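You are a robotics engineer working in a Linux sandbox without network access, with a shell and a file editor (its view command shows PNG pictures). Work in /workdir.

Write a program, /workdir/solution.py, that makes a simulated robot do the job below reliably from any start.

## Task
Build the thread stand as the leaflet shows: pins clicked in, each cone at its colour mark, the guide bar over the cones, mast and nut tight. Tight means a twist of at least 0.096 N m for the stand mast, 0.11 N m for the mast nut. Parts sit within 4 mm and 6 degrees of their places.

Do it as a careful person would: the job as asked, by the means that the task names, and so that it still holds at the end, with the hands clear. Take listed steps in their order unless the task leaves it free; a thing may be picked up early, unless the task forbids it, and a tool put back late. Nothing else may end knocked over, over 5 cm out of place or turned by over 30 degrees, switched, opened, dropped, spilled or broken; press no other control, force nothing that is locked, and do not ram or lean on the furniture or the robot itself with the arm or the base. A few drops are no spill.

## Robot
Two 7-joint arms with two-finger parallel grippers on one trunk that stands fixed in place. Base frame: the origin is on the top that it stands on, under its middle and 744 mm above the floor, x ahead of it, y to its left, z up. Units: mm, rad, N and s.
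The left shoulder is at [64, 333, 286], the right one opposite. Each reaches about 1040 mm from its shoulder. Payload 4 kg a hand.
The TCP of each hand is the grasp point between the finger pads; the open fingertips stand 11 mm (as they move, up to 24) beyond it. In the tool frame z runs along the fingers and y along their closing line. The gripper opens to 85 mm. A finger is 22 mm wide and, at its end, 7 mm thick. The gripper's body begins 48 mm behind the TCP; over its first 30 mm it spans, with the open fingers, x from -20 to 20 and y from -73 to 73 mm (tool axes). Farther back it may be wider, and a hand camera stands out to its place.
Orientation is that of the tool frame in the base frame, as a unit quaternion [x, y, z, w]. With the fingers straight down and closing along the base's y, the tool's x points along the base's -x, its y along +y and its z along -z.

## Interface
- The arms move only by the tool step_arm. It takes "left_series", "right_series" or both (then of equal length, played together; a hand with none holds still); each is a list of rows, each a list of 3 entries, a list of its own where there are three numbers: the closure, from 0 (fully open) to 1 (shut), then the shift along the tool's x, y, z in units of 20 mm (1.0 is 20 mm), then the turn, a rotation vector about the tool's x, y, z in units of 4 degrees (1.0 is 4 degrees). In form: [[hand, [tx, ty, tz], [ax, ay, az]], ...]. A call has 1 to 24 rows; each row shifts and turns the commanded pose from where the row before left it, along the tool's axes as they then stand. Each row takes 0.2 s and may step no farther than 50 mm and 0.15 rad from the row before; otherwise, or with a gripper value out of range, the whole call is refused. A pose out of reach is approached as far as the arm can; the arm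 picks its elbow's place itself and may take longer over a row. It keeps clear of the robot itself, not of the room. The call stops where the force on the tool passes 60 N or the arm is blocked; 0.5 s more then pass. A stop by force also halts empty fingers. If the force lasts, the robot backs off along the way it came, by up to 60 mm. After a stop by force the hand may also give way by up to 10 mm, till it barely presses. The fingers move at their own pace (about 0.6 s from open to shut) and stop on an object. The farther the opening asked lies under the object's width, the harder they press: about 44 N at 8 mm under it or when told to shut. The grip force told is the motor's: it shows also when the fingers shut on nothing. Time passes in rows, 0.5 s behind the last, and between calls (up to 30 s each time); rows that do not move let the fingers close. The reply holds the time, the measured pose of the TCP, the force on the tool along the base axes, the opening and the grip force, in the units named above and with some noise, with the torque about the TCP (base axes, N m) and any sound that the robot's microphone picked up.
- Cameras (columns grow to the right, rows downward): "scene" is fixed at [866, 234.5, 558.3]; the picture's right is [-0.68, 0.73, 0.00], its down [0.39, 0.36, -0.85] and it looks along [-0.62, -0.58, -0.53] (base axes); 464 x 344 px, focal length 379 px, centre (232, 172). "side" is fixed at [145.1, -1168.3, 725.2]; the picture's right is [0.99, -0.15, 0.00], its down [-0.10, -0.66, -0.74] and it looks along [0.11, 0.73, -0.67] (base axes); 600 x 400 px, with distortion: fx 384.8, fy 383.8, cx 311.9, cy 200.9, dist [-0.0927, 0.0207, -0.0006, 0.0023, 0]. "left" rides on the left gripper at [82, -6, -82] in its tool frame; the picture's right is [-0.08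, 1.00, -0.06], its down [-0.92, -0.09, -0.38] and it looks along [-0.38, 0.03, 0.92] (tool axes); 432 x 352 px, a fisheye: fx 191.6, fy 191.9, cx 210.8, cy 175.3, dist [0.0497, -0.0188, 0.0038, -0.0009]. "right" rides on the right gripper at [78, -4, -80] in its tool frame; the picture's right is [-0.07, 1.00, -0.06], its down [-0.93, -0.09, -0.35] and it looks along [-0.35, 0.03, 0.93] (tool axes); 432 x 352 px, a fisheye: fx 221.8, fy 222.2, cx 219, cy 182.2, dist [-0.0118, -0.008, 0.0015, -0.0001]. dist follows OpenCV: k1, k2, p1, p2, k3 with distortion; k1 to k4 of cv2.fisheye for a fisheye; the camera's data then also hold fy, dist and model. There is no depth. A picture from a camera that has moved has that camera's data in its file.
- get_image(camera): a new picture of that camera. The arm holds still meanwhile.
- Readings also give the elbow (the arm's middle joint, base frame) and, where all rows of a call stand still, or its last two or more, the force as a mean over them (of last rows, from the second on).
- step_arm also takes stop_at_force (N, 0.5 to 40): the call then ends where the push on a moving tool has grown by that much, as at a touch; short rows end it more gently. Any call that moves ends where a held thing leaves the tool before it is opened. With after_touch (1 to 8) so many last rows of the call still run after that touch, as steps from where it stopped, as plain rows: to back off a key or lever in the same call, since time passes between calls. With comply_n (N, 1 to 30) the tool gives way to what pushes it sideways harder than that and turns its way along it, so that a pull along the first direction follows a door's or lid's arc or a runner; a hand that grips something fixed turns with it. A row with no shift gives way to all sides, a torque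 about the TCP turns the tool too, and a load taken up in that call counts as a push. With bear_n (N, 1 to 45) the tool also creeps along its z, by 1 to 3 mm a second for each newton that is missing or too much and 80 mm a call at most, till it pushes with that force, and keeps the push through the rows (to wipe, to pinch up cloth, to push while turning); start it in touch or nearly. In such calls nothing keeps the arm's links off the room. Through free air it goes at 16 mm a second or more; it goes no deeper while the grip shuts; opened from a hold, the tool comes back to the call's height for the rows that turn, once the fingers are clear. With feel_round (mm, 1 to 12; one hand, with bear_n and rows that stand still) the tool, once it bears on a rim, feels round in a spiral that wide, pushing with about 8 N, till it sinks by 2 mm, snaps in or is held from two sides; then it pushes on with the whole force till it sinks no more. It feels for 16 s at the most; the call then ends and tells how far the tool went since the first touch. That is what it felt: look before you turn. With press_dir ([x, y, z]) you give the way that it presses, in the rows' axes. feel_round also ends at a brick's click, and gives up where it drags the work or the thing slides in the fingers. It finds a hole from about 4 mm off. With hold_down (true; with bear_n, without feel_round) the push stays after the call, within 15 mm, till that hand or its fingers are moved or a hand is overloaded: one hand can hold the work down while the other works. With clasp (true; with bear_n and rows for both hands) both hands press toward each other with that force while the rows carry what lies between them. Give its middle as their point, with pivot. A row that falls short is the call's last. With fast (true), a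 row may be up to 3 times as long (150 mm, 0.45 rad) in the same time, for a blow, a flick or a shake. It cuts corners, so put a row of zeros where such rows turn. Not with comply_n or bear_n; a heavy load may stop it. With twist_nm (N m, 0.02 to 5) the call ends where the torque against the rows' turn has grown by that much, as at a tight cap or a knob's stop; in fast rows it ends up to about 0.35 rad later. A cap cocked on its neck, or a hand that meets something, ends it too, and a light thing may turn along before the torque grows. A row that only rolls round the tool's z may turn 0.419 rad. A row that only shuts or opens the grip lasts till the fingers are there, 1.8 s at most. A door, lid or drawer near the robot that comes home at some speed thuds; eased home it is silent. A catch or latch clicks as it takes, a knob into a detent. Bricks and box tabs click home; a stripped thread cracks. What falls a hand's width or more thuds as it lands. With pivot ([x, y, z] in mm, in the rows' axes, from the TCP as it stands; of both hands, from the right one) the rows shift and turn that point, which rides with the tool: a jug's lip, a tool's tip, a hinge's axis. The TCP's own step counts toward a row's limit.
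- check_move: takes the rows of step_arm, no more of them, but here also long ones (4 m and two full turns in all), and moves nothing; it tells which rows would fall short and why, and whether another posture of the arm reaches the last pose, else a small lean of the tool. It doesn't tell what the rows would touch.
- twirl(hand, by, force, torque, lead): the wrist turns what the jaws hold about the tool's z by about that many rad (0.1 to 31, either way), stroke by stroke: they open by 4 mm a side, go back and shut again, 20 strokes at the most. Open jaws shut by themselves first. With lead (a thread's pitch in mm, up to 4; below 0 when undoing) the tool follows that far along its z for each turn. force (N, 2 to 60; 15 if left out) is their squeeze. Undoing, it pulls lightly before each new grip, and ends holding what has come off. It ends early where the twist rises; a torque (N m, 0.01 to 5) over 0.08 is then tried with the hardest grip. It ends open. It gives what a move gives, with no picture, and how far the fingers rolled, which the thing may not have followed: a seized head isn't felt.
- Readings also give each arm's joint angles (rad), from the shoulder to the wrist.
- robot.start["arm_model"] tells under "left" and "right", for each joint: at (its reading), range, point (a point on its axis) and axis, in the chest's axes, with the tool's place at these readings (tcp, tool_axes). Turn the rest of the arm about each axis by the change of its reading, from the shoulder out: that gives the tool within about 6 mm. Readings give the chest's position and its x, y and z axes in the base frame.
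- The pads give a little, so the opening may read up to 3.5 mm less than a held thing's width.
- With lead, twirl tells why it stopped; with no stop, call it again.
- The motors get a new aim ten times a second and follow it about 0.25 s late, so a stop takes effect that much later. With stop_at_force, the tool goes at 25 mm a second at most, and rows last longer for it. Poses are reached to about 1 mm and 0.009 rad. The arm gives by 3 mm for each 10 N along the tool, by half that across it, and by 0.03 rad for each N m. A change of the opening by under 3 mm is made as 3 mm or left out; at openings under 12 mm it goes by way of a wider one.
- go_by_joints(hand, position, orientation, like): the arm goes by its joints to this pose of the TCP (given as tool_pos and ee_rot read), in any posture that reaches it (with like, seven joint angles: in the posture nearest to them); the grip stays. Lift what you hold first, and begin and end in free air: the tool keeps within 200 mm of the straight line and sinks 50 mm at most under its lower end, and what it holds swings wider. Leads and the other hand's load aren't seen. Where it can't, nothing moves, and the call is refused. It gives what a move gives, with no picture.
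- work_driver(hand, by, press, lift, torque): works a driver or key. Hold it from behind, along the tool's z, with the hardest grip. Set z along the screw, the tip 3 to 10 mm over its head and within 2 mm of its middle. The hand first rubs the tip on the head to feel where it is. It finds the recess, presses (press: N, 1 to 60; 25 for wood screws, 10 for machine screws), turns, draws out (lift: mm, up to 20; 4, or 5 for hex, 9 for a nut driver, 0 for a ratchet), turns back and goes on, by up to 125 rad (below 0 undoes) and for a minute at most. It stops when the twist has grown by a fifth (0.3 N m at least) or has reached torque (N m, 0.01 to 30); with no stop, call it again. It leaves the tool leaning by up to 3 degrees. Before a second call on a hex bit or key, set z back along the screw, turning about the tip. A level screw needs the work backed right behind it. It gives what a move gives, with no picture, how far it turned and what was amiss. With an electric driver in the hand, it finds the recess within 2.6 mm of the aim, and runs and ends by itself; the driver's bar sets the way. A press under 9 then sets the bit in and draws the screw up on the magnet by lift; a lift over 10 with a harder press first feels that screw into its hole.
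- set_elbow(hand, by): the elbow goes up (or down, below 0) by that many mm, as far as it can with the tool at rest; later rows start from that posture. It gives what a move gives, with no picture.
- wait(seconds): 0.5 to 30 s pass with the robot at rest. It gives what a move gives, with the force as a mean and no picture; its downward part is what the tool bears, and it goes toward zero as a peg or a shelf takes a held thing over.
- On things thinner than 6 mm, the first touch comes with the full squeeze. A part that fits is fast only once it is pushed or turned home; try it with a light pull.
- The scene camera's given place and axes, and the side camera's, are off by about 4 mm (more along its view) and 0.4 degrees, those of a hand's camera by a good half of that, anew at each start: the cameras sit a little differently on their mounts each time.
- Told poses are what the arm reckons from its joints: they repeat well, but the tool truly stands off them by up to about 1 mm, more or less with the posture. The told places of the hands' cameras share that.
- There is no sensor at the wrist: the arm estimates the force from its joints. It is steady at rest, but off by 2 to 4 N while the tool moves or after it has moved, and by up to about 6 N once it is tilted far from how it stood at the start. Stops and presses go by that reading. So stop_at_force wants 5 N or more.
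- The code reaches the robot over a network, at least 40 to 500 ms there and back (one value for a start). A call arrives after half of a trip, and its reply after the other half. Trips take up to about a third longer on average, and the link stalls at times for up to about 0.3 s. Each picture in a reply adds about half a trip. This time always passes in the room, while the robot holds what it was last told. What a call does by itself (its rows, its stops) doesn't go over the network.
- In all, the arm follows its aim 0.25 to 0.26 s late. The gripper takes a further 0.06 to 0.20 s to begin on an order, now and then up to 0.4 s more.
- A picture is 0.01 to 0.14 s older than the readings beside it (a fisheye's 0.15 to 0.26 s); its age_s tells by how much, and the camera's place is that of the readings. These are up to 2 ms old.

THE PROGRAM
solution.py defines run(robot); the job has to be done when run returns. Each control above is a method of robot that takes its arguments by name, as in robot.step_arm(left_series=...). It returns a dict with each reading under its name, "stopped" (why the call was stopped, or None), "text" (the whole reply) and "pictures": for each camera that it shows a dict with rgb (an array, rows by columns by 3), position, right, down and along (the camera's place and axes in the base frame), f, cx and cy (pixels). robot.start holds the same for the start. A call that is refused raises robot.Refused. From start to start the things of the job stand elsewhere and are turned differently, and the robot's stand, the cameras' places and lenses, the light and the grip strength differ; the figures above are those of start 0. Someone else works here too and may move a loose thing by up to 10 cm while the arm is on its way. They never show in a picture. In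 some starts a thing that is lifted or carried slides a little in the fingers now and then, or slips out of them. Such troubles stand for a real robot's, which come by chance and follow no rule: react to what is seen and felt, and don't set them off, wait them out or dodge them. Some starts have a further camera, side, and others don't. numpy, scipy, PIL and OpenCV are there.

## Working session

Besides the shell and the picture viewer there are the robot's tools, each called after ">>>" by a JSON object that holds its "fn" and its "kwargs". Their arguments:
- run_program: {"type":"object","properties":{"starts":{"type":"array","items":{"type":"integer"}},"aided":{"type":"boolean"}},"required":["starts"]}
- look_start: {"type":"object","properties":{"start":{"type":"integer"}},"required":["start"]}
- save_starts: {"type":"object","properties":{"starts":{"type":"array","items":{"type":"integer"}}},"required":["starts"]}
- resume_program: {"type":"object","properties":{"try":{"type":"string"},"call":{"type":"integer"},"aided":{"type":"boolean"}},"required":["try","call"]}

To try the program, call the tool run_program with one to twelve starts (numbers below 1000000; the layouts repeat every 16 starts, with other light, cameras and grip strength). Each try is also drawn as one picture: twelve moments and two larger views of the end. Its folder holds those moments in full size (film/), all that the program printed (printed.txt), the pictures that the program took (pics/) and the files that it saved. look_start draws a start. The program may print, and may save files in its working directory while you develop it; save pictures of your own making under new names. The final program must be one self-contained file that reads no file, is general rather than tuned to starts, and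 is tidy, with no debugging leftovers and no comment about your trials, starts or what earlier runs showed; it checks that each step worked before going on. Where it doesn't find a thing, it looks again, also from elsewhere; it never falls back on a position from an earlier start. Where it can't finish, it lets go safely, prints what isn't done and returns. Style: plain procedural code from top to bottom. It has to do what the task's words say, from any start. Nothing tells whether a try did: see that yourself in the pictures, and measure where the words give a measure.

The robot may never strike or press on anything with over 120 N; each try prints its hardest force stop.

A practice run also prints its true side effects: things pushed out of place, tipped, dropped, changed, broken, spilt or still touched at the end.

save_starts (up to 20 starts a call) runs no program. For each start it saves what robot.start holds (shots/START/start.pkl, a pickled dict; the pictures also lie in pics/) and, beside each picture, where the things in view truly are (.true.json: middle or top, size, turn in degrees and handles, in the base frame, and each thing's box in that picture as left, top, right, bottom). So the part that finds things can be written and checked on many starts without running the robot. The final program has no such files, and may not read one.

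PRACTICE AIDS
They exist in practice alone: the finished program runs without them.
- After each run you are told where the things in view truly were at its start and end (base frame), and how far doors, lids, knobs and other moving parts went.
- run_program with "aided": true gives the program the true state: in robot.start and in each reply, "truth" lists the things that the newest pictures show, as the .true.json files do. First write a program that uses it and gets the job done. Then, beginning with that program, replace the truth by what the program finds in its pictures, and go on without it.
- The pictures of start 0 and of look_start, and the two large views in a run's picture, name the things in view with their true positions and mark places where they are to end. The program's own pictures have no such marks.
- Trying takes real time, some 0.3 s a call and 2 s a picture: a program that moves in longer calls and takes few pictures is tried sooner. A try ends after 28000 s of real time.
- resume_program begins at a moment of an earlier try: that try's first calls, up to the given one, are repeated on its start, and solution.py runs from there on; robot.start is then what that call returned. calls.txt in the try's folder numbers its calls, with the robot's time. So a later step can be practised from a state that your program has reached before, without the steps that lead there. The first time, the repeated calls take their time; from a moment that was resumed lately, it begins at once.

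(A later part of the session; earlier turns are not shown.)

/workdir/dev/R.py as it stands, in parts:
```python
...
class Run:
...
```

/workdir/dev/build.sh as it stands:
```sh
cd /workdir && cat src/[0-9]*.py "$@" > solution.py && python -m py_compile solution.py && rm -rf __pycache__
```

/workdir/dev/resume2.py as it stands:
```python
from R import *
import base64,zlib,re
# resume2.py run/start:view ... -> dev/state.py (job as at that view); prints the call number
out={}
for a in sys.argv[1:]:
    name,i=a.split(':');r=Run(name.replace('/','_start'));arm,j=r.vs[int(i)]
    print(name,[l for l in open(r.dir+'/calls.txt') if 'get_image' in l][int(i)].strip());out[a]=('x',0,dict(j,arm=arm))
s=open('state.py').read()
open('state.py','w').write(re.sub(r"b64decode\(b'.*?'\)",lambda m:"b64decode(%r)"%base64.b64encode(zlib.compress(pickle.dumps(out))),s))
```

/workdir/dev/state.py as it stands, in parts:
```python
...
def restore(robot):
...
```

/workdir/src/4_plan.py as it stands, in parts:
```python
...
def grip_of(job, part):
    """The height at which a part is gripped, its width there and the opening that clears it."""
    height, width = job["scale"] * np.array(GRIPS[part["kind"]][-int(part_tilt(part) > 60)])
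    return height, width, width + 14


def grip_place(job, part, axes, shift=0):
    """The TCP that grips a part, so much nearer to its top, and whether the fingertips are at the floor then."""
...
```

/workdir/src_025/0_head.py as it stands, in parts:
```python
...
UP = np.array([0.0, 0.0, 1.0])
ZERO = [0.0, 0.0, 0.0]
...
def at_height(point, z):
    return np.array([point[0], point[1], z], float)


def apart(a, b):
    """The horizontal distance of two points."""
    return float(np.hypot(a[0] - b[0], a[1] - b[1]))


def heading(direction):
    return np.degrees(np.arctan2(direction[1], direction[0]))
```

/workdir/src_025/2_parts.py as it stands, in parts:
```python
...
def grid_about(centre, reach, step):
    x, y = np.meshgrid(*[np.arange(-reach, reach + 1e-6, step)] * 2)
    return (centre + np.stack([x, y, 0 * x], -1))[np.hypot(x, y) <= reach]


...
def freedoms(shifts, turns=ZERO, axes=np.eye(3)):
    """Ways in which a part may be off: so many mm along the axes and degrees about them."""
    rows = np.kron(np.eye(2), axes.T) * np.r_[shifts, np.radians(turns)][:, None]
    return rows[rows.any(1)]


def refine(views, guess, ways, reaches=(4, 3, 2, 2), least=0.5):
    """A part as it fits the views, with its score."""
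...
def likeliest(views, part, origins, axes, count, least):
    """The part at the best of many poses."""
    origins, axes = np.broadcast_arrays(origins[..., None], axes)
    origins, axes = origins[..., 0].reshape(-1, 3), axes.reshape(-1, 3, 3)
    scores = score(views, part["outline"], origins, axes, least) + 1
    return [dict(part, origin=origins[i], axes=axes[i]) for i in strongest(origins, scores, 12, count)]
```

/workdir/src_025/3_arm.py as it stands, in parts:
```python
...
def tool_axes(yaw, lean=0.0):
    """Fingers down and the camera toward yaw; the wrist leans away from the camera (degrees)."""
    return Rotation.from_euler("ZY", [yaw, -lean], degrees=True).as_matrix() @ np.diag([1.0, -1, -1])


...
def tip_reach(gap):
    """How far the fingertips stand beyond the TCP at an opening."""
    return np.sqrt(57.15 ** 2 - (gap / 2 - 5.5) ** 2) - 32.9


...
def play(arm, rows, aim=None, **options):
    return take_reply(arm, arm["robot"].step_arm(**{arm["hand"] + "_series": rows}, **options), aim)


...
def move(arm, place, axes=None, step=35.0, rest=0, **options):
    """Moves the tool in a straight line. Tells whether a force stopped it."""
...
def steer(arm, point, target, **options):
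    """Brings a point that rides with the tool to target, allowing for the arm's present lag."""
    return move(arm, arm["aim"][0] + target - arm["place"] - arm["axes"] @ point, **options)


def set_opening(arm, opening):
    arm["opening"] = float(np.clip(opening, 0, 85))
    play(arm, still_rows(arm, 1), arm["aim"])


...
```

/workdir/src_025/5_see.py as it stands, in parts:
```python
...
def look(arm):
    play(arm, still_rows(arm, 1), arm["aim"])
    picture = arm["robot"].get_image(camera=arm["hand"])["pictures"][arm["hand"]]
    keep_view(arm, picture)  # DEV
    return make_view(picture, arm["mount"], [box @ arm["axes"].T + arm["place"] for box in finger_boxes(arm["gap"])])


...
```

```bash
cd /workdir; cat runs/021*/printed.txt | cut -c1-120 | head -70; tail -32 runs/025_start72/log.txt | cut -c1-200; ls runs/025_start72/film
```

```text
flat -38.5 0 6 49.5/9 -> 49.5/6 49.5/6 49.5/6
flat -38.5 0 8 49.5/8 -> 49.5/14 49.5/15 49.5/14
flat -38.5 -8 6 49.5/9 -> 49.5/6 49.5/6 49.5/5
flat -38.5 -8 8 50.2/9 49.5/9 -> 49.5/14 49.5/15 49.5/14
flat -38.5 -24 6 50.2/8 50.2/9 50.2/9 50.2/9 -> 50.2/6 50.2/6 50.2/5
flat -38.5 -24 8 50.2/8 50.2/9 50.2/9 50.2/9 -> 50.2/15 50.2/15 50.2/15
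corner 22.5 50.2/9 49.5/9 -> 54.1/17 54.1/17 54.1/17
corner 19.5 49.5/9 -> 54.1/18 54.1/17 49.5/1
corner 25.5 47.5/0 -> 50.2/1 49.5/0
corner 16.5 50.8/17 46.9/0 -> 52.1/11 47.9/1
corner -22.5 51.5/18 46.9/0 -> 50.2/3 48.8/0
flat -25 0 6 52.5/17 52.5/17 52.5/17 52.5/16 -> 50.8/12 49.2/2 48.5/0
flat -10 0 7 52.1/18 50.2/8 47.2/0 -> 47.2/0 47.5/0
flat 8 -8 6 51.2/14 46.9/1 -> 47.9/0 48.5/1
flat -5 -8 7 50.5/14 49.2/7 -> 48.5/5 47.5/4 46.9/1
flat -25 -16 6 50.8/14 47.2/0 -> 47.9/0 48.5/1
flat -42 -16 7 50.5/13 49.2/6 -> 47.9/4 47.5/4 47.2/3
flat -55 -24 6 51.2/14 50.8/15 50.5/11 49.2/8 -> 49.2/3 48.8/3 47.9/0
flat -70 -24 7 51.5/16 49.5/8 -> 47.2/0 47.2/1
flat -50 0 5.5 51.5/17 51.5/17 51.5/16 51.5/17 -> 51.5/17 51.5/12 51.5/12
flat -30 -8 5.5 50.8/14 47.5/0 -> 48.5/0 48.8/0
   . 2260.9 l [341.7, -17.0, 31.0] F [-1.2, 0.1, 1.9] g 51.3 6.8 q [ 0.9  0.8 -0.1  1.7  0.2  0.8  0.4]
   . 2262.1 l [341.5, -17.0, 29.6] F [-0.7, -0.6, 1.3] g 58.1 0.1 q [ 0.9  0.8 -0.1  1.7  0.2  0.8  0.4]
   . 2263.5 l [342.2, -17.2, 30.3] F [0.2, 0.8, 0.7] g 58.1 0.0 q [ 0.9  0.8 -0.   1.7  0.1  0.8  0.3]
   . 2264.8 l [342.5, -17.3, 32.2] F [-1.0, 2.6, 4.7] g 51.9 9.5 q [ 0.9  0.8 -0.   1.7  0.1  0.8  0.3]
   . 2266.4 l [342.5, -17.4, 32.0] F [-1.3, 0.8, -0.1] g 57.6 0.0 q [ 0.9  0.8 -0.   1.7  0.1  0.8  0.3]
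   . 2267.9 l [342.5, -17.1, 29.9] F [-0.7, 1.1, 2.2] g 57.6 0.1 q [ 0.9  0.8  0.   1.7 -0.   0.8  0.1]
   . 2269.1 l [342.6, -17.1, 30.1] F [-0.4, 1.2, 1.5] g 50.8 2.6 q [ 0.9  0.8  0.   1.7 -0.   0.8  0.1]
   . 2270.3 l [342.6, -17.0, 30.0] F [-0.7, 1.0, 0.7] g 57.6 0.0 q [ 0.9  0.8  0.   1.7 -0.   0.8  0.1]
felt [1.44 2.04 0.94] 19.13 abs 38.6
   . 2271.3 l [342.6, -17.1, 30.1] F [-0.6, 1.0, 0.9] g 57.6 0.0 q [ 0.9  0.8  0.   1.7 -0.   0.8  0.1]
   . 2272.3 l [343.0, -17.6, 62.1] F [-0.4, -0.2, -1.8] g 57.6 0.0 q [ 0.9  0.7  0.   1.7 -0.   0.9  0.1]
===== pad 128.0 19
  wall 6046 MB 396
plan pad 38.91 lean -8.0 tilt 0.0 True [-26.55 122.29  71.37]
travel [342.56 -16.98  56.16] top 76.16 400 2
   . 2273.6 l [342.8, -17.1, 76.6] F [-0.5, 0.3, 0.7] g 57.6 0.0 q [ 0.9  0.7  0.   1.7 -0.   0.9  0.1]
   . 2274.6 l [342.2, -16.7, 56.6] F [-1.6, 2.2, 0.9] g 57.6 0.0 q [ 0.9  0.7  0.   1.7 -0.   0.9  0. ]
   . 2276.2 l [342.8, -17.3, 56.9] F [-1.5, 1.6, 1.4] g 63.6 0.1 q [ 0.9  0.7  0.   1.7 -0.   0.9  0. ]
   . 2277.2 l [342.8, -17.3, 56.9] F [-1.7, 1.7, 1.2] g 63.6 0.0 q [ 0.9  0.7  0.   1.7 -0.   0.9  0. ]
  view 174
hover pad 0.7 [ 0.19 -0.12  0.  ]
   . 2278.7 l [342.7, -16.9, 48.5] F [-2.3, 1.3, 0.8] g 63.6 0.1 q [ 0.9  0.7  0.   1.7 -0.   0.8  0. ]
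   . 2280.1 l [343.0, -17.3, 33.8] F [-0.7, 0.3, 2.2] g 63.6 0.1 q [ 0.9  0.8  0.   1.7 -0.   0.8  0. ]
   . 2282.5 l [342.8, -17.2, 26.2] F [-0.9, 0.8, 0.7] g 63.6 0.1 q [ 0.9  0.8  0.   1.7 -0.   0.8  0. ]
floor [ 0.06 -0.1  -4.63]
   . 2283.6 l [342.8, -17.0, 30.6] F [-0.6, 0.3, -0.8] g 63.6 0.1 q [ 0.9  0.8  0.   1.7 -0.   0.8  0. ]
   . 2284.9 l [343.1, -17.1, 32.6] F [-1.4, 2.4, 3.8] g 48.4 12.9 q [ 0.9  0.8  0.   1.7 -0.   0.8  0. ]
gap 48.4 49.86 12.9
   . 2286.1 l [343.0, -17.2, 60.3] F [-1.1, 0.7, -2.2] g 44.4 0.5 q [ 0.9  0.7  0.   1.7 -0.   0.9  0. ] stopped in row 2 (left hand): the held thing left the tool
SETBACK the pad is not in the fingers
   . 2287.4 l [343.1, -16.3, 110.9] F [-2.6, 1.5, -1.1] g 44.4 0.1 q [ 0.9  0.6  0.   1.6 -0.   1.   0. ]
   . 2288.6 l [343.1, -16.6, 161.7] F [-0.4, 1.6, -0.4] g 44.4 0.3 q [ 0.9  0.6  0.   1.6 -0.   1.1  0. ]
00_0s.png
01_63s.png
02_110s.png
03_173s.png
04_340s.png
05_552s.png
06_842s.png
07_1095s.png
08_1347s.png
09_1577s.png
10_1944s.png
11_2289s.png
```

View /workdir/runs/025_start72/film.png

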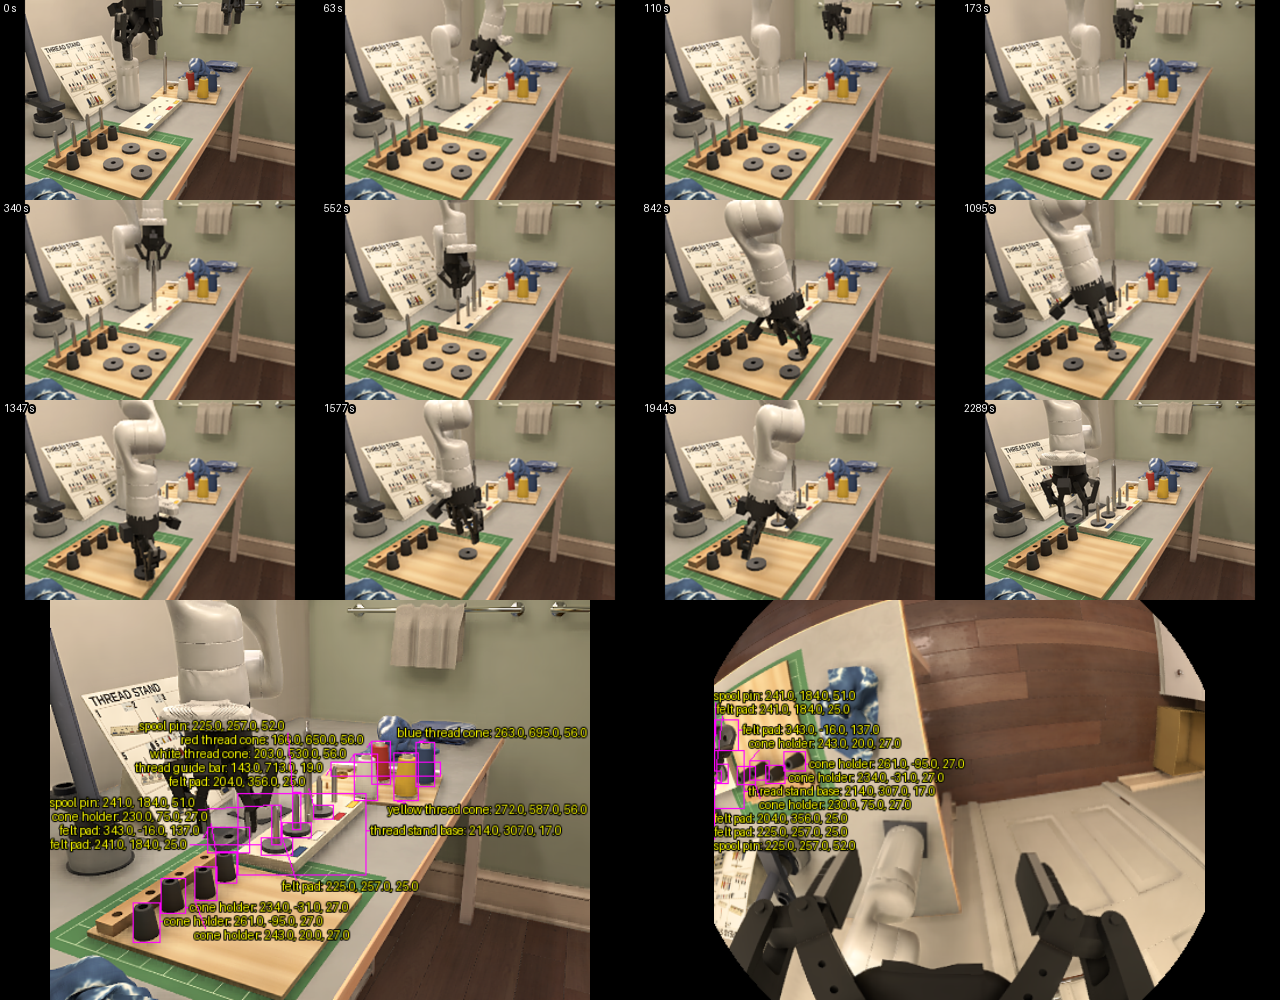

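```bash
cd /workdir/dev && python - <<'E'
from R import *
import subprocess
a=[]
for n in (72,75,79):
    r=Run(f'025_start{n}')
    a.append(f"025/{n}:{[i for i,(a,j) in enumerate(r.vs) if j and len(j['built'])==5 and r.shows.get(i) and r.shows[i][0].get('kind')=='pad'][0]}")
print(a);subprocess.run(['python','resume2.py',*a])
E
cat > e6.py <<'E'

def run(robot):
    job,_,_=restore(robot);arm=job['arm']
    P=[min((p for p in job['loose'] if p['kind']=='pad'),key=lambda p:apart(p['origin'],arm['place']))]
    _,width,opening=grip_of(job,P[0]);Y=heading(arm['axes'][:,0]);print('width',width,Y)
    def rd(): return f"{arm['gap']-width:.1f}/{arm['squeeze']:.1f}"
    def down(yaw,lean,see=True,dz=0):
        axes=tool_axes(yaw,lean);pad=P[0];place=grip_place(job,pad,axes)[0]
        if see:
            move(arm,place+30*UP,axes)
            v=[look(arm)];P[0]=pad=refine(v,likeliest(v,pad,grid_about(pad['origin'],50,2),np.eye(3),1,.3)[0],freedoms([3,3,0]),(4,3,2),.3)
        place=grip_place(job,pad,axes)[0]
        move(arm,place+3*UP,axes);steer(arm,ZERO,place-4.5*UP);move(arm,at_height(arm['aim'][0],arm['place'][2]+4+dz))
        return place
    def trial(place,ask):
        z=arm['place'][2];set_opening(arm,ask);o=[f"z{z-place[2]:.1f}>{arm['place'][2]-place[2]:.1f}",rd()]
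        move(arm,place+15*UP,step=15);o.append(rd())
        if arm['squeeze']>1:
            c=1-arm['opening']/85
            play(arm,[[c,[s,s,0],[0,0,0]] for s in (.7,-.7,-.7,.7,0,.7,-.7,0,0,0,0,0,0,0,0)],arm['aim']);o.append(rd())
        move(arm,place+1*UP)
        set_opening(arm,opening);return o
    def flat(y):
        ys=y+np.array([-15,0,15.]);f=[];o=[]
        for k in ys:
            axes=tool_axes(k,0);move(arm,grip_place(job,P[0],axes)[0],axes);set_opening(arm,width);f.append(arm['gap']);o.append(rd());set_opening(arm,width+8)
        c=np.degrees(np.angle(-np.array(f)@np.exp(8j*np.radians(ys-y))))/8
        set_opening(arm,opening)
        return y+c,o
    for lean,d,sq,dz in [(-8,0,4.5,0),(-8,0,2.7,0),(-16,0,2.7,0),(-8,0,3.5,0),(-16,0,3.5,0),(-8,3,2.7,0),(-8,-3,2.7,0),(-16,3,2.7,0),(-16,-3,2.7,0),(-8,45,2.7,0),(-16,45,2.7,0),(-8,0,2.7,1.5),(-8,0,4.5,-1.5),(-8,8,.3,0),(-8,-8,.3,0),(-8,15,-1,0),(-8,22,-1.8,0),(-16,-22,-1.8,0),(0,0,4.5,0),(-16,0,4.5,0)]:
        down(Y,0);y,o=flat(Y)
        place=down(y+d,lean,False,dz);print(*o,round(y-Y,1),'| L',lean,'off',d,'sq',sq,*trial(place,width-sq))
    move(arm,arm['place']+40*UP)
E
cd ..; sh dev/build.sh dev/state.py dev/e6.py
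```

```text
025/72 319 630.2 s get_image
025/75 439 731.5 s get_image
025/79 364 616.6 s get_image
['025/72:38', '025/75:56', '025/79:49']
```

>>> {"fn": "resume_program", "kwargs": {"try": "025_start72", "call": 319}}

```text
start 72: the program ran to its end; ended at 1200 s after 461 calls; force stops 0; side effects: none; picture: runs/026_start72/film.png
truly, at the start (base frame, mm): thread stand base middle [214.0, 307.0, 17.0], turned 102.0 degrees; felt pad middle [340.0, -28.0, 11.0], turned -78.0 degrees; cone holder middle [260.0, -95.0, 27.0], turned -52.0 degrees; blue thread cone middle [263.0, 695.0, 56.0], turned 101.0 degrees; felt pad middle [322.0, 59.0, 11.0], turned -78.0 degrees; cone holder middle [233.0, -31.0, 27.0], turned -83.0 degrees; white thread cone middle [203.0, 530.0, 56.0], turned 44.0 degrees; felt pad middle [422.0, -11.0, 11.0], turned -78.0 degrees; cone holder middle [243.0, 20.0, 27.0], turned 80.0 degrees; red thread cone middle [166.0, 650.0, 56.0], turned 95.0 degrees; felt pad middle [405.0, 76.0, 11.0], turned -78.0 degrees; cone holder middle [230.0, 75.0, 27.0], turned -21.0 degrees; yellow thread cone middle [272.0, 587.0, 56.0], turned 48.0 degrees; thread guide bar middle [143.0, 713.0, 19.0], turned 19.0 degrees; spool pin middle [213.0, -105.0, 53.0], turned -132.0 degrees; spool pin middle [201.0, -43.0, 53.0], turned -62.0 degrees
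truly, at the end (base frame, mm): thread stand base middle [214.0, 307.0, 17.0], turned 102.0 degrees; felt pad middle [339.0, -28.0, 11.0], turned -79.0 degrees; cone holder middle [259.0, -97.0, 27.0], turned -52.0 degrees; blue thread cone middle [263.0, 695.0, 56.0], turned 101.0 degrees; felt pad middle [311.0, 46.0, 11.0], turned -29.0 degrees; cone holder middle [232.0, -33.0, 27.0], turned -82.0 degrees; white thread cone middle [203.0, 530.0, 56.0], turned 44.0 degrees; felt pad middle [422.0, -11.0, 11.0], turned -78.0 degrees; cone holder middle [242.0, 18.0, 27.0], turned 80.0 degrees; red thread cone middle [166.0, 650.0, 56.0], turned 95.0 degrees; felt pad middle [405.0, 75.0, 11.0], turned -79.0 degrees; cone holder middle [229.0, 73.0, 27.0], turned -21.0 degrees; yellow thread cone middle [272.0, 587.0, 56.0], turned 48.0 degrees; thread guide bar middle [143.0, 713.0, 19.0], turned 19.0 degrees; spool pin middle [225.0, 257.0, 52.0], turned -89.0 degrees; spool pin middle [241.0, 184.0, 51.0], turned -19.0 degrees
width 49.8587716328476 -45.157334208315575
0.0/0.9 2.0/5.1 2.9/9.7 -12.8 | L -8 off 0 sq 4.5 z-0.3>-0.6 -5.9/0.1 -5.9/0.0
0.0/0.1 2.5/6.1 2.0/5.4 -16.4 | L -8 off 0 sq 2.7 z-0.4>0.2 -1.1/6.1 -3.0/0.0
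-0.4/0.0 2.0/7.1 2.0/7.6 -15.0 | L -16 off 0 sq 2.7 z-0.7>-0.3 -1.1/6.7 -3.0/0.1
-0.4/0.1 2.0/6.8 2.0/7.6 -15.0 | L -8 off 0 sq 3.5 z-0.2>-0.6 -1.1/9.0 -3.9/0.1
0.0/0.0 2.0/6.9 2.0/6.7 -15.0 | L -16 off 0 sq 3.5 z-0.2>0.6 -1.1/7.5 -3.9/0.0
0.0/0.1 2.5/6.9 2.0/6.8 -16.4 | L -8 off 3 sq 2.7 z-0.6>-0.1 -0.6/5.9 -2.6/0.1
-0.4/0.0 2.0/6.4 2.5/7.1 -13.8 | L -8 off -3 sq 2.7 z0.4>1.6 -1.1/5.9 -2.6/0.0
-0.4/0.2 2.0/6.9 2.5/7.8 -13.8 | L -16 off 3 sq 2.7 z-0.8>-0.3 -1.1/5.6 -2.6/0.0
-0.4/0.7 2.0/6.3 2.5/8.3 -13.8 | L -16 off -3 sq 2.7 z-0.5>0.9 -0.6/5.7 -2.6/0.0
0.0/0.1 2.0/6.4 2.0/7.6 -15.0 | L -8 off 45 sq 2.7 z-0.7>0.0 -0.6/7.2 -3.0/0.0
-0.4/0.0 2.0/8.0 2.5/7.7 -13.8 | L -16 off 45 sq 2.7 z-0.4>0.0 -1.1/5.0 -2.6/0.1
-0.4/0.1 2.0/7.7 2.0/6.2 -15.0 | L -8 off 0 sq 2.7 z1.8>2.3 -1.1/2.8 -2.6/0.1
0.9/0.9 0.9/3.7 2.5/8.3 -7.5 | L -8 off 0 sq 4.5 z-2.8>-2.5 -1.1/12.8 -5.0/0.1
1.4/3.3 0.9/1.4 2.5/8.4 -5.3 | L -8 off 8 sq 0.3 z-1.2>-0.7 1.4/6.7 -0.6/0.1
0.9/12.0 0.9/1.7 2.5/9.2 -7.5 | L -8 off -8 sq 0.3 z-0.8>0.2 0.9/4.8 -0.6/0.1
0.9/3.7 0.9/2.8 2.5/8.1 -7.5 | L -8 off 15 sq -1 z-1.3>-1.1 2.5/3.0 1.4/0.1
0.9/3.8 0.9/2.9 2.5/7.7 -7.5 | L -8 off 22 sq -1.8 z-0.2>-0.2 2.9/1.5 2.0/0.1
0.9/2.4 0.9/3.4 2.5/7.2 -7.5 | L -16 off -22 sq -1.8 z-0.1>-0.1 2.9/2.1 2.0/0.0
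0.9/2.1 0.9/3.3 2.5/7.4 -7.5 | L 0 off 0 sq 4.5 z-0.2>0.1 -1.1/11.1 -4.8/0.0
0.9/3.8 0.9/3.0 2.0/7.5 -7.5 | L -16 off 0 sq 4.5 z0.3>1.5 -1.5/9.5 -4.8/0.1
```

>>> {"fn": "resume_program", "kwargs": {"try": "025_start75", "call": 439}}

```text
start 75: the program ran to its end; ended at 1256 s after 479 calls; force stops 0; side effects: none; picture: runs/027_start75/film.png
truly, at the start (base frame, mm): thread stand base middle [217.0, -393.0, 15.0], turned 85.0 degrees; felt pad middle [246.0, -750.0, 9.0], turned -92.0 degrees; cone holder middle [148.0, -779.0, 25.0], turned -16.0 degrees; blue thread cone middle [382.0, -90.0, 53.0], turned 135.0 degrees; felt pad middle [249.0, -663.0, 9.0], turned -92.0 degrees; cone holder middle [188.0, -745.0, 25.0], turned -113.0 degrees; white thread cone middle [376.0, -19.0, 53.0], turned 150.0 degrees; felt pad middle [330.0, -753.0, 9.0], turned -92.0 degrees; cone holder middle [150.0, -684.0, 25.0], turned -130.0 degrees; red thread cone middle [275.0, -138.0, 53.0], turned 150.0 degrees; felt pad middle [332.0, -666.0, 9.0], turned -92.0 degrees; cone holder middle [198.0, -600.0, 25.0], turned 76.0 degrees; yellow thread cone middle [277.0, -16.0, 53.0], turned -106.0 degrees; thread guide bar middle [271.0, 47.0, 16.0], turned -3.0 degrees; spool pin middle [108.0, -796.0, 51.0], turned 131.0 degrees; spool pin middle [109.0, -734.0, 51.0], turned -57.0 degrees
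truly, at the end (base frame, mm): thread stand base middle [217.0, -393.0, 15.0], turned 85.0 degrees; felt pad middle [246.0, -750.0, 9.0], turned -92.0 degrees; cone holder middle [147.0, -779.0, 25.0], turned -16.0 degrees; blue thread cone middle [382.0, -90.0, 53.0], turned 135.0 degrees; felt pad middle [249.0, -663.0, 9.0], turned -92.0 degrees; cone holder middle [187.0, -745.0, 25.0], turned -113.0 degrees; white thread cone middle [376.0, -19.0, 53.0], turned 150.0 degrees; felt pad middle [329.0, -753.0, 9.0], turned -92.0 degrees; cone holder middle [150.0, -684.0, 25.0], turned -130.0 degrees; red thread cone middle [275.0, -138.0, 53.0], turned 150.0 degrees; felt pad middle [317.0, -654.0, 9.0], turned -96.0 degrees; cone holder middle [198.0, -600.0, 25.0], turned 76.0 degrees; yellow thread cone middle [277.0, -16.0, 53.0], turned -106.0 degrees; thread guide bar middle [271.0, 47.0, 16.0], turned -3.0 degrees; spool pin middle [212.0, -444.0, 49.0], turned 172.0 degrees; spool pin middle [222.0, -343.0, 49.0], turned 58.0 degrees
width 49.39084118872508 -44.88768620512794
1.4/4.1 2.6/8.9 0.6/0.0 19.6 | L -8 off 0 sq 4.5 z0.7>0.5 -1.0/13.6 -1.0/14.0 -1.0/13.8
1.4/6.3 2.6/9.3 0.6/0.1 19.6 | L -8 off 0 sq 2.7 z0.4>1.3 -1.0/6.4 -2.2/0.1
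1.4/3.7 2.6/9.9 0.6/0.2 19.6 | L -16 off 0 sq 2.7 z0.2>0.3 -1.0/5.2 -1.0/5.5 -1.0/4.8
1.4/5.2 2.6/9.5 0.6/0.0 19.6 | L -8 off 0 sq 3.5 z-0.0>0.1 -1.0/9.5 -1.0/9.7 -1.0/9.8
1.4/6.2 2.6/9.1 0.6/0.1 19.6 | L -16 off 0 sq 3.5 z-0.7>0.3 -1.0/9.4 -1.0/9.6 -1.0/8.7
1.4/6.2 2.6/8.6 0.6/0.1 19.6 | L -8 off 3 sq 2.7 z-0.4>-0.3 -0.2/8.6 -0.2/7.7 -0.2/8.4
1.4/4.5 2.6/8.0 0.6/0.0 19.6 | L -8 off -3 sq 2.7 z0.1>0.1 -0.2/8.2 -0.2/8.3 -0.2/8.0
1.4/5.0 2.6/8.1 0.6/0.1 19.6 | L -16 off 3 sq 2.7 z-0.7>-0.0 -0.6/7.2 -0.6/7.5 -0.6/7.5
1.4/5.0 2.6/8.3 0.6/0.0 19.6 | L -16 off -3 sq 2.7 z-0.5>-0.5 -0.6/7.4 -2.2/0.5
2.2/5.4 2.6/9.5 0.2/0.2 16.1 | L -8 off 45 sq 2.7 z0.6>0.5 -1.0/6.3 -1.0/6.0 -1.0/5.9
2.2/9.6 2.6/10.3 0.2/0.0 16.1 | L -16 off 45 sq 2.7 z0.7>0.5 -1.0/6.1 -1.0/6.1 -1.0/6.0
2.2/9.1 2.6/9.2 0.2/0.1 16.1 | L -8 off 0 sq 2.7 z1.3>1.2 -1.0/6.2 -1.0/6.2 -1.0/5.8
2.2/9.7 2.6/8.7 0.2/0.1 16.1 | L -8 off 0 sq 4.5 z-1.7>-0.5 -1.0/14.5 -1.0/14.1 -1.0/13.9
2.2/9.3 2.6/9.9 0.2/0.0 16.1 | L -8 off 8 sq 0.3 z0.3>0.2 1.0/4.0 1.0/4.3 1.0/4.0
2.2/7.9 2.6/9.5 0.2/0.0 16.1 | L -8 off -8 sq 0.3 z0.4>0.1 1.0/3.9 1.0/4.2 1.0/4.1
2.2/7.8 2.6/9.3 0.2/0.1 16.1 | L -8 off 15 sq -1 z0.5>0.5 2.2/3.9 2.2/3.6 2.2/3.6
2.2/7.7 2.6/9.1 0.2/0.1 16.1 | L -8 off 22 sq -1.8 z0.4>0.3 2.6/1.2 2.6/1.2 2.6/2.0
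2.2/9.6 2.6/9.6 0.2/0.0 16.1 | L -16 off -22 sq -1.8 z0.5>0.4 2.6/2.0 2.6/1.9 2.6/1.8
2.2/9.2 2.6/9.7 0.2/0.0 16.1 | L 0 off 0 sq 4.5 z0.1>-0.0 -1.4/13.5 -1.4/13.9 -1.4/14.3
2.2/9.9 2.6/9.4 0.2/0.1 16.1 | L -16 off 0 sq 4.5 z0.3>0.2 -1.0/14.4 -1.0/14.4 -1.0/13.9
```

```bash
cd /workdir; python - <<'E'
import cv2,glob,numpy as np
im=cv2.imread('runs/025_start72/film/11_2289s.png');print(im.shape)
h,w=im.shape[:2]
c=im[int(h*.42):int(h*.8),int(w*.2):int(w*.55)]
ims=[cv2.resize(c,(480,390),interpolation=cv2.INTER_CUBIC)]
for f in sorted(glob.glob('runs/026_start72/film/*'))[1:]:
    im=cv2.imread(f);ims.append(cv2.resize(im[int(h*.55):int(h*.93),int(w*.28):int(w*.63)],(480,390),interpolation=cv2.INTER_CUBIC))
cv2.imwrite('dev/a.png',cv2.resize(np.vstack([np.hstack(ims[i:i+4]) for i in (0,4,8)]),None,fx=.7,fy=.7,interpolation=cv2.INTER_AREA))
E
sed -n 40,52p runs/026_start72/log.txt | cut -c1-170
```

```text
(400, 640, 3)
   . 676.1 l [306.1, 51.6, 29.9] F [-0.7, 0.2, -0.7] g 58.1 0.0 q [ 0.9  0.6  0.1  2.1 -0.1  0.4 -0.2]
   . 677.3 l [306.2, 51.5, 30.1] F [-0.7, 0.0, -0.7] g 64.0 0.0 q [ 0.9  0.6  0.1  2.1 -0.1  0.4 -0.2]
   . 679.1 l [306.6, 50.1, 34.1] F [1.0, 1.7, -1.0] g 64.0 0.1 q [ 0.8  0.7 -0.1  2.   0.1  0.7  0.1]
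   . 680.1 l [306.8, 49.6, 26.8] F [0.1, 0.7, 0.5] g 64.0 0.0 q [ 0.8  0.7 -0.1  2.   0.1  0.6  0.1]
   . 681.1 l [307.0, 49.5, 31.0] F [0.3, 1.0, -0.8] g 64.0 0.0 q [ 0.8  0.7 -0.1  2.   0.1  0.6  0.1]
   . 682.3 l [307.1, 49.5, 31.6] F [-0.6, 1.5, 0.3] g 48.8 6.1 q [ 0.8  0.7 -0.1  2.   0.1  0.6  0.1]
   . 683.5 l [306.9, 49.8, 47.2] F [0.8, 2.3, -2.3] g 46.9 0.0 q [ 0.8  0.6 -0.1  2.   0.1  0.7  0.1] stopped in row 2 (left hand): the held thing left the tool
   . 684.7 l [307.0, 50.0, 33.9] F [0.3, 2.0, 4.1] g 48.4 5.2 q [ 0.8  0.7 -0.1  2.   0.1  0.7  0.1]
   . 687.0 l [307.0, 49.9, 35.1] F [0.3, 1.1, -0.8] g 63.6 0.1 q [ 0.8  0.7 -0.1  2.   0.1  0.7  0.1]
   . 688.4 l [306.2, 50.1, 60.0] F [0.9, 0.5, -0.5] g 63.6 0.1 q [ 0.8  0.6 -0.   2.1  0.   0.5 -0.1]
   . 689.4 l [306.2, 50.1, 59.6] F [1.2, 0.6, -0.6] g 63.6 0.1 q [ 0.8  0.6 -0.   2.1  0.   0.5 -0.1]
  view 2
   . 691.0 l [306.1, 52.0, 33.0] F [-1.4, -0.9, -0.4] g 63.6 0.0 q [ 0.8  0.6 -0.   2.1  0.   0.4 -0.1]
```

View /workdir/dev/a.png

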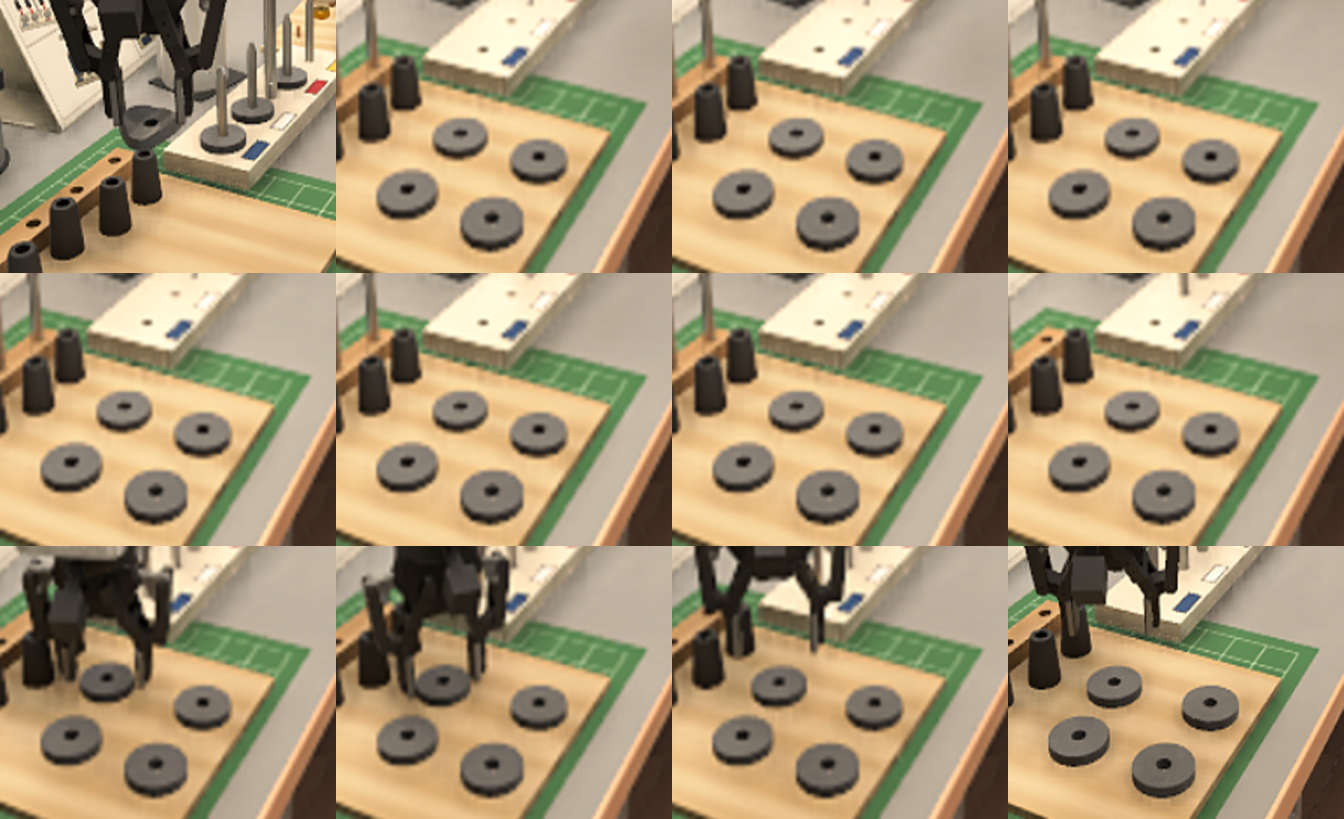

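```bash
cd /workdir/dev && python - <<'E'
s=open('e6.py').read()
s=s.replace("steer(arm,ZERO,place-4.5*UP);move(arm,at_height(arm['aim'][0],arm['place'][2]+4+dz))",
"""
        if not see:
            steer(arm,ZERO,place-10*UP,stop_at_force=5,step=1);place=at_height(place,arm['place'][2]+tip_reach(width-1.5)-tip_reach(opening));move(arm,place+dz*UP)""").replace("move(arm,place+3*UP,axes);\n","move(arm,place+1*UP,axes)\n")
s=s.replace("move(arm,grip_place(job,P[0],axes)[0],axes);set_opening(arm,width)","move(arm,grip_place(job,P[0],axes)[0]-UP,axes);set_opening(arm,width)")
s=s.replace('o=[f"z{','o=[f"at{place[2]:.1f} z{')
i=s.index("    for lean,d,sq,dz in");j=s.index("\n",i)
s=s[:i]+"    for lean,d,sq,dz in [(-8,0,2.7,0),(-16,0,2.7,0),(0,0,2.7,0),(-8,0,2.7,-1),(-16,0,2.7,-1),(-8,45,2.7,-1),(-8,0,2.7,1),(-8,8,.3,0),(-8,-8,.3,0),(-8,15,-1,0),(-8,22,-1.5,0),(-16,-22,-1.5,0),(-8,-22,-1.5,0),(-8,0,3.5,0),(-16,0,3.5,0),(0,0,4.5,0),(-8,0,4.5,0),(-16,0,4.5,0),(-8,0,2.7,2),(-8,0,2.7,0),(-16,0,2.7,0),(-24,0,2.7,0)]:"+s[j:]
open('e7.py','w').write(s)
E
cd ..; sh dev/build.sh dev/state.py dev/e7.py; sed -n 7,18p dev/e7.py
```

```text
    def down(yaw,lean,see=True,dz=0):
        axes=tool_axes(yaw,lean);pad=P[0];place=grip_place(job,pad,axes)[0]
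        if see:
            move(arm,place+30*UP,axes)
            v=[look(arm)];P[0]=pad=refine(v,likeliest(v,pad,grid_about(pad['origin'],50,2),np.eye(3),1,.3)[0],freedoms([3,3,0]),(4,3,2),.3)
        place=grip_place(job,pad,axes)[0]
        move(arm,place+1*UP,axes)
        if not see:
            steer(arm,ZERO,place-10*UP,stop_at_force=5,step=1);place=at_height(place,arm['place'][2]+tip_reach(width-1.5)-tip_reach(opening));move(arm,place+dz*UP)
        return place
    def trial(place,ask):
        z=arm['place'][2];set_opening(arm,ask);o=[f"at{place[2]:.1f} z{z-place[2]:.1f}>{arm['place'][2]-place[2]:.1f}",rd()]
```

>>> {"fn": "resume_program", "kwargs": {"try": "025_start72", "call": 319}}

```text
start 72: the program ran to its end; ended at 1324 s after 485 calls; force stops 0; side effects: none; picture: runs/028_start72/film.png
truly, at the start (base frame, mm): thread stand base middle [214.0, 307.0, 17.0], turned 102.0 degrees; felt pad middle [340.0, -28.0, 11.0], turned -78.0 degrees; cone holder middle [260.0, -95.0, 27.0], turned -52.0 degrees; blue thread cone middle [263.0, 695.0, 56.0], turned 101.0 degrees; felt pad middle [322.0, 59.0, 11.0], turned -78.0 degrees; cone holder middle [233.0, -31.0, 27.0], turned -83.0 degrees; white thread cone middle [203.0, 530.0, 56.0], turned 44.0 degrees; felt pad middle [422.0, -11.0, 11.0], turned -78.0 degrees; cone holder middle [243.0, 20.0, 27.0], turned 80.0 degrees; red thread cone middle [166.0, 650.0, 56.0], turned 95.0 degrees; felt pad middle [405.0, 76.0, 11.0], turned -78.0 degrees; cone holder middle [230.0, 75.0, 27.0], turned -21.0 degrees; yellow thread cone middle [272.0, 587.0, 56.0], turned 48.0 degrees; thread guide bar middle [143.0, 713.0, 19.0], turned 19.0 degrees; spool pin middle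 [213.0, -105.0, 53.0], turned -132.0 degrees; spool pin middle [201.0, -43.0, 53.0], turned -62.0 degrees
truly, at the end (base frame, mm): thread stand base middle [214.0, 307.0, 17.0], turned 102.0 degrees; felt pad middle [337.0, -31.0, 11.0], turned -79.0 degrees; cone holder middle [257.0, -97.0, 27.0], turned -52.0 degrees; blue thread cone middle [263.0, 695.0, 56.0], turned 101.0 degrees; felt pad middle [315.0, 59.0, 11.0], turned -83.0 degrees; cone holder middle [231.0, -33.0, 27.0], turned -83.0 degrees; white thread cone middle [203.0, 530.0, 56.0], turned 44.0 degrees; felt pad middle [421.0, -14.0, 11.0], turned -79.0 degrees; cone holder middle [241.0, 18.0, 27.0], turned 80.0 degrees; red thread cone middle [166.0, 650.0, 56.0], turned 95.0 degrees; felt pad middle [404.0, 73.0, 11.0], turned -78.0 degrees; cone holder middle [228.0, 73.0, 27.0], turned -21.0 degrees; yellow thread cone middle [272.0, 587.0, 56.0], turned 48.0 degrees; thread guide bar middle [143.0, 713.0, 19.0], turned 19.0 degrees; spool pin middle [225.0, 257.0, 52.0], turned -89.0 degrees; spool pin middle [241.0, 184.0, 51.0], turned -19.0 degrees
width 49.8587716328476 -45.157334208315575
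0.0/0.0 1.8/5.2 2.9/10.2 -12.2 | L -8 off 0 sq 2.7 at29.3 z-0.1>-0.1 -0.6/5.6 -0.6/4.8 -0.6/5.6
0.5/0.1 2.0/5.2 2.9/8.8 -12.3 | L -16 off 0 sq 2.7 at30.1 z-0.0>0.1 -1.1/3.7 -1.1/4.0 -1.1/4.4
0.0/0.1 2.0/6.5 2.9/8.5 -12.8 | L 0 off 0 sq 2.7 at27.8 z-0.1>-0.1 -1.1/3.6 -1.1/3.4 -1.1/3.6
-0.4/0.1 2.0/7.6 2.9/10.5 -13.1 | L -8 off 0 sq 2.7 at28.9 z-1.3>0.1 -1.1/4.0 -1.1/4.5 -1.1/4.2
0.0/0.0 2.5/8.0 2.9/10.0 -14.1 | L -16 off 0 sq 2.7 at30.3 z-1.3>-0.3 -1.1/4.4 -1.1/4.7 -1.1/5.1
0.0/0.0 2.5/7.5 2.5/10.2 -15.0 | L -8 off 45 sq 2.7 at29.1 z-1.2>-0.2 -1.1/5.0 -1.1/5.3 -1.1/4.8
0.0/0.1 2.5/8.7 2.5/6.9 -15.0 | L -8 off 0 sq 2.7 at29.1 z0.9>0.7 -1.1/4.7 -1.1/5.1 -1.1/4.8
0.0/0.1 2.5/8.5 2.5/6.3 -15.0 | L -8 off 8 sq 0.3 at29.1 z-0.4>-0.4 1.4/5.5 1.4/5.9 1.4/5.4
0.0/0.1 2.5/7.7 2.5/6.7 -15.0 | L -8 off -8 sq 0.3 at29.1 z-0.4>-0.4 0.9/4.8 0.9/5.4 0.9/5.4
0.0/0.0 2.5/8.2 2.5/6.2 -15.0 | L -8 off 15 sq -1 at29.2 z-0.6>-0.9 2.5/7.3 2.5/6.6 2.5/7.1
0.5/0.0 2.5/10.4 2.5/6.2 -15.0 | L -8 off 22 sq -1.5 at29.1 z-0.2>-0.2 2.9/5.0 2.9/4.8 2.9/5.3
0.0/0.1 2.5/8.8 2.5/6.8 -15.0 | L -16 off -22 sq -1.5 at30.1 z-0.0>-0.2 2.9/5.4 2.9/5.5 2.9/4.6
-0.4/0.1 2.5/8.9 2.5/10.3 -15.0 | L -8 off -22 sq -1.5 at29.2 z0.1>-0.1 2.9/4.6 2.9/4.7 2.9/4.7
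-0.4/0.1 2.5/8.3 2.5/6.6 -15.0 | L -8 off 0 sq 3.5 at29.1 z-0.3>-0.0 -1.1/7.9 -1.1/8.1 -1.1/8.5
0.0/0.0 2.5/8.3 2.5/6.2 -15.0 | L -16 off 0 sq 3.5 at30.2 z-0.4>-0.1 -1.1/7.6 -1.1/8.1 -1.1/8.0
-0.4/0.0 2.5/8.9 2.5/7.3 -15.0 | L 0 off 0 sq 4.5 at27.7 z0.1>-0.0 -1.1/13.1 -1.1/13.5 -1.1/13.8
-0.4/0.1 2.5/9.0 2.5/6.1 -15.0 | L -8 off 0 sq 4.5 at28.9 z-0.0>0.4 -1.1/13.4 -1.1/13.1 -1.1/13.6
-0.4/0.1 2.5/7.9 2.5/10.3 -15.0 | L -16 off 0 sq 4.5 at30.0 z0.1>-0.0 -1.1/13.6 -1.1/13.7 -1.1/14.0
-0.4/0.0 2.5/8.9 2.5/6.4 -15.0 | L -8 off 0 sq 2.7 at29.1 z2.1>2.3 -1.1/5.0 -1.1/5.0 -1.1/5.2
0.0/0.1 2.5/8.0 2.5/6.5 -15.0 | L -8 off 0 sq 2.7 at28.9 z-0.1>0.1 -1.1/4.7 -1.1/4.7 -1.1/5.3
0.0/0.1 2.5/7.8 2.5/6.9 -15.0 | L -16 off 0 sq 2.7 at30.1 z-0.1>-0.1 -1.1/5.3 -1.1/5.2 -1.1/5.0
0.0/0.1 2.5/8.1 2.5/6.4 -15.0 | L -24 off 0 sq 2.7 at30.8 z-0.0>0.1 -1.1/5.1 -1.1/6.0 -1.1/5.7
```

```bash
cd /workdir/dev && cat > e8.py <<'E'

def run(robot):
    job,_,_=restore(robot);arm=job['arm']
    P=[min((p for p in job['loose'] if p['kind']=='pad'),key=lambda p:apart(p['origin'],arm['place']))]
    _,width,opening=grip_of(job,P[0]);Y=heading(arm['axes'][:,0]);opening-=3
    def rd(): return f"{arm['gap']-width:.1f}/{arm['squeeze']:.1f}"
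    def down(yaw,lean,dz=0):
        axes=tool_axes(Y+yaw,lean);pad=P[0];place=grip_place(job,pad,axes)[0]
        move(arm,at_height(arm['place'],place[2]+30));move(arm,place+30*UP,axes)
        v=[look(arm)];P[0]=pad=refine(v,likeliest(v,pad,grid_about(pad['origin'],50,2),np.eye(3),1,.3)[0],freedoms([3,3,0]),(4,3,2),.3)
        place=grip_place(job,pad,axes)[0]
        move(arm,place+1*UP,axes)
        steer(arm,ZERO,place-10*UP,stop_at_force=5,step=1);place=at_height(place,arm['place'][2]+tip_reach(width)-tip_reach(opening));move(arm,place+dz*UP)
        return place
    def trial(yaw,lean,dz=0,ask=None):
        place=down(yaw,lean,dz);o=[]
        for a in [ask] if ask else np.arange(1.6,-4,-1.1):
            if o: set_opening(arm,width+a+5)
            set_opening(arm,width+a);o=[rd()]
            if arm['squeeze']>3: break
        move(arm,place+30*UP,step=15);o.append(rd())
        if arm['squeeze']>1:
            c=1-arm['opening']/85
            play(arm,[[c,[s,s,0],[0,0,0]] for s in (.7,-.7,-.7,.7,0,.7,-.7,0,0,0,0,0,0,0,0)],arm['aim']);o.append(rd())
        if arm['squeeze']>1: move(arm,place+1*UP)
        set_opening(arm,opening);print(yaw,lean,dz,ask or '',*o)
    for k,y in enumerate((0,13,26,39,52,65,-13,-26,-39,-52)): trial(y,(-8,-16)[k%2])
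    for dz,ask in ((4,None),(3,-5.5),(3,-8)):
        trial(0,-8,dz,ask)
        for k,y in enumerate((0,20,45,70,90,-25)): trial(y,(-8,-16)[k%2]*(y<60))
    move(arm,arm['place']+40*UP)
E
cd ..; sh dev/build.sh dev/state.py dev/e8.py
```

```text
(no output)
```

>>> {"fn": "resume_program", "kwargs": {"try": "025_start72", "call": 319}}

```text
start 72: the program ran to its end; ended at 1260 s after 441 calls; force stops 0; side effects: none; picture: runs/029_start72/film.png
truly, at the start (base frame, mm): thread stand base middle [214.0, 307.0, 17.0], turned 102.0 degrees; felt pad middle [340.0, -28.0, 11.0], turned -78.0 degrees; cone holder middle [260.0, -95.0, 27.0], turned -52.0 degrees; blue thread cone middle [263.0, 695.0, 56.0], turned 101.0 degrees; felt pad middle [322.0, 59.0, 11.0], turned -78.0 degrees; cone holder middle [233.0, -31.0, 27.0], turned -83.0 degrees; white thread cone middle [203.0, 530.0, 56.0], turned 44.0 degrees; felt pad middle [422.0, -11.0, 11.0], turned -78.0 degrees; cone holder middle [243.0, 20.0, 27.0], turned 80.0 degrees; red thread cone middle [166.0, 650.0, 56.0], turned 95.0 degrees; felt pad middle [405.0, 76.0, 11.0], turned -78.0 degrees; cone holder middle [230.0, 75.0, 27.0], turned -21.0 degrees; yellow thread cone middle [272.0, 587.0, 56.0], turned 48.0 degrees; thread guide bar middle [143.0, 713.0, 19.0], turned 19.0 degrees; spool pin middle [213.0, -105.0, 53.0], turned -132.0 degrees; spool pin middle [201.0, -43.0, 53.0], turned -62.0 degrees
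truly, at the end (base frame, mm): thread stand base middle [214.0, 307.0, 17.0], turned 102.0 degrees; felt pad middle [339.0, -28.0, 11.0], turned -79.0 degrees; cone holder middle [260.0, -95.0, 27.0], turned -52.0 degrees; blue thread cone middle [263.0, 695.0, 56.0], turned 101.0 degrees; felt pad middle [306.0, 96.0, 11.0], turned 43.0 degrees; cone holder middle [233.0, -31.0, 27.0], turned -83.0 degrees; white thread cone middle [203.0, 530.0, 56.0], turned 44.0 degrees; felt pad middle [422.0, -11.0, 11.0], turned -78.0 degrees; cone holder middle [242.0, 20.0, 27.0], turned 80.0 degrees; red thread cone middle [166.0, 650.0, 56.0], turned 95.0 degrees; felt pad middle [404.0, 76.0, 11.0], turned -78.0 degrees; cone holder middle [229.0, 75.0, 27.0], turned -21.0 degrees; yellow thread cone middle [272.0, 587.0, 56.0], turned 48.0 degrees; thread guide bar middle [143.0, 713.0, 19.0], turned 19.0 degrees; spool pin middle [225.0, 257.0, 52.0], turned -89.0 degrees; spool pin middle [241.0, 184.0, 51.0], turned -19.0 degrees
0 -8 0  1.8/6.9 1.8/7.0 1.8/6.4
13 -16 0  2.9/4.1 2.9/3.7 2.9/3.7
26 -8 0  1.4/6.5 1.4/6.0 1.4/6.0
39 -16 0  0.0/6.2 0.0/6.3 0.0/6.5
52 -8 0  2.9/3.2 2.9/3.6 2.9/3.5
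65 -16 0  2.5/7.0 2.5/6.2 2.5/6.4
-13 -8 0  -0.6/5.9 -0.6/6.5 -0.6/6.2
-26 -16 0  2.5/6.5 2.5/6.3 2.5/6.8
-39 -8 0  2.9/4.1 2.9/4.2 2.9/4.4
-52 -16 0  0.0/6.2 0.0/5.5 0.0/5.8
0 -8 4  2.0/4.2 0.5/0.1
0 -8 0  1.8/3.3 1.8/3.1 1.8/3.3
20 -16 0  2.5/6.6 2.5/7.0 2.5/6.4
45 -8 0  1.8/3.3 1.8/3.3 1.8/3.4
70 0 0  1.8/6.9 1.8/6.9 1.8/6.5
90 0 0  1.8/3.1 1.8/2.3 1.8/3.4
-25 -16 0  2.5/6.4 2.5/6.1 2.5/6.3
0 -8 3 -5.5 -5.5/0.7 -5.5/0.2
0 -8 0  1.8/6.8 1.8/6.5 1.8/6.2
20 -16 0  2.5/6.5 2.5/6.4 2.5/6.3
45 -8 0  1.8/5.9 1.8/6.2 1.8/6.2
70 0 0  1.8/3.1 1.8/3.2 1.8/2.7
90 0 0  1.8/5.8 1.8/6.8 1.8/6.6
-25 -16 0  2.5/3.3 2.5/3.7 2.5/3.7
0 -8 3 -8 -7.4/0.0 -7.4/0.1
0 -8 0  2.9/4.2 1.8/0.1
20 -16 0  -1.1/6.0 -3.0/0.0
45 -8 0  2.9/3.3 1.8/0.1
70 0 0  0.5/6.1 0.5/6.7 0.5/6.6
90 0 0  2.9/5.1 1.4/0.1
-25 -16 0  -1.1/6.7 -3.0/0.4
```

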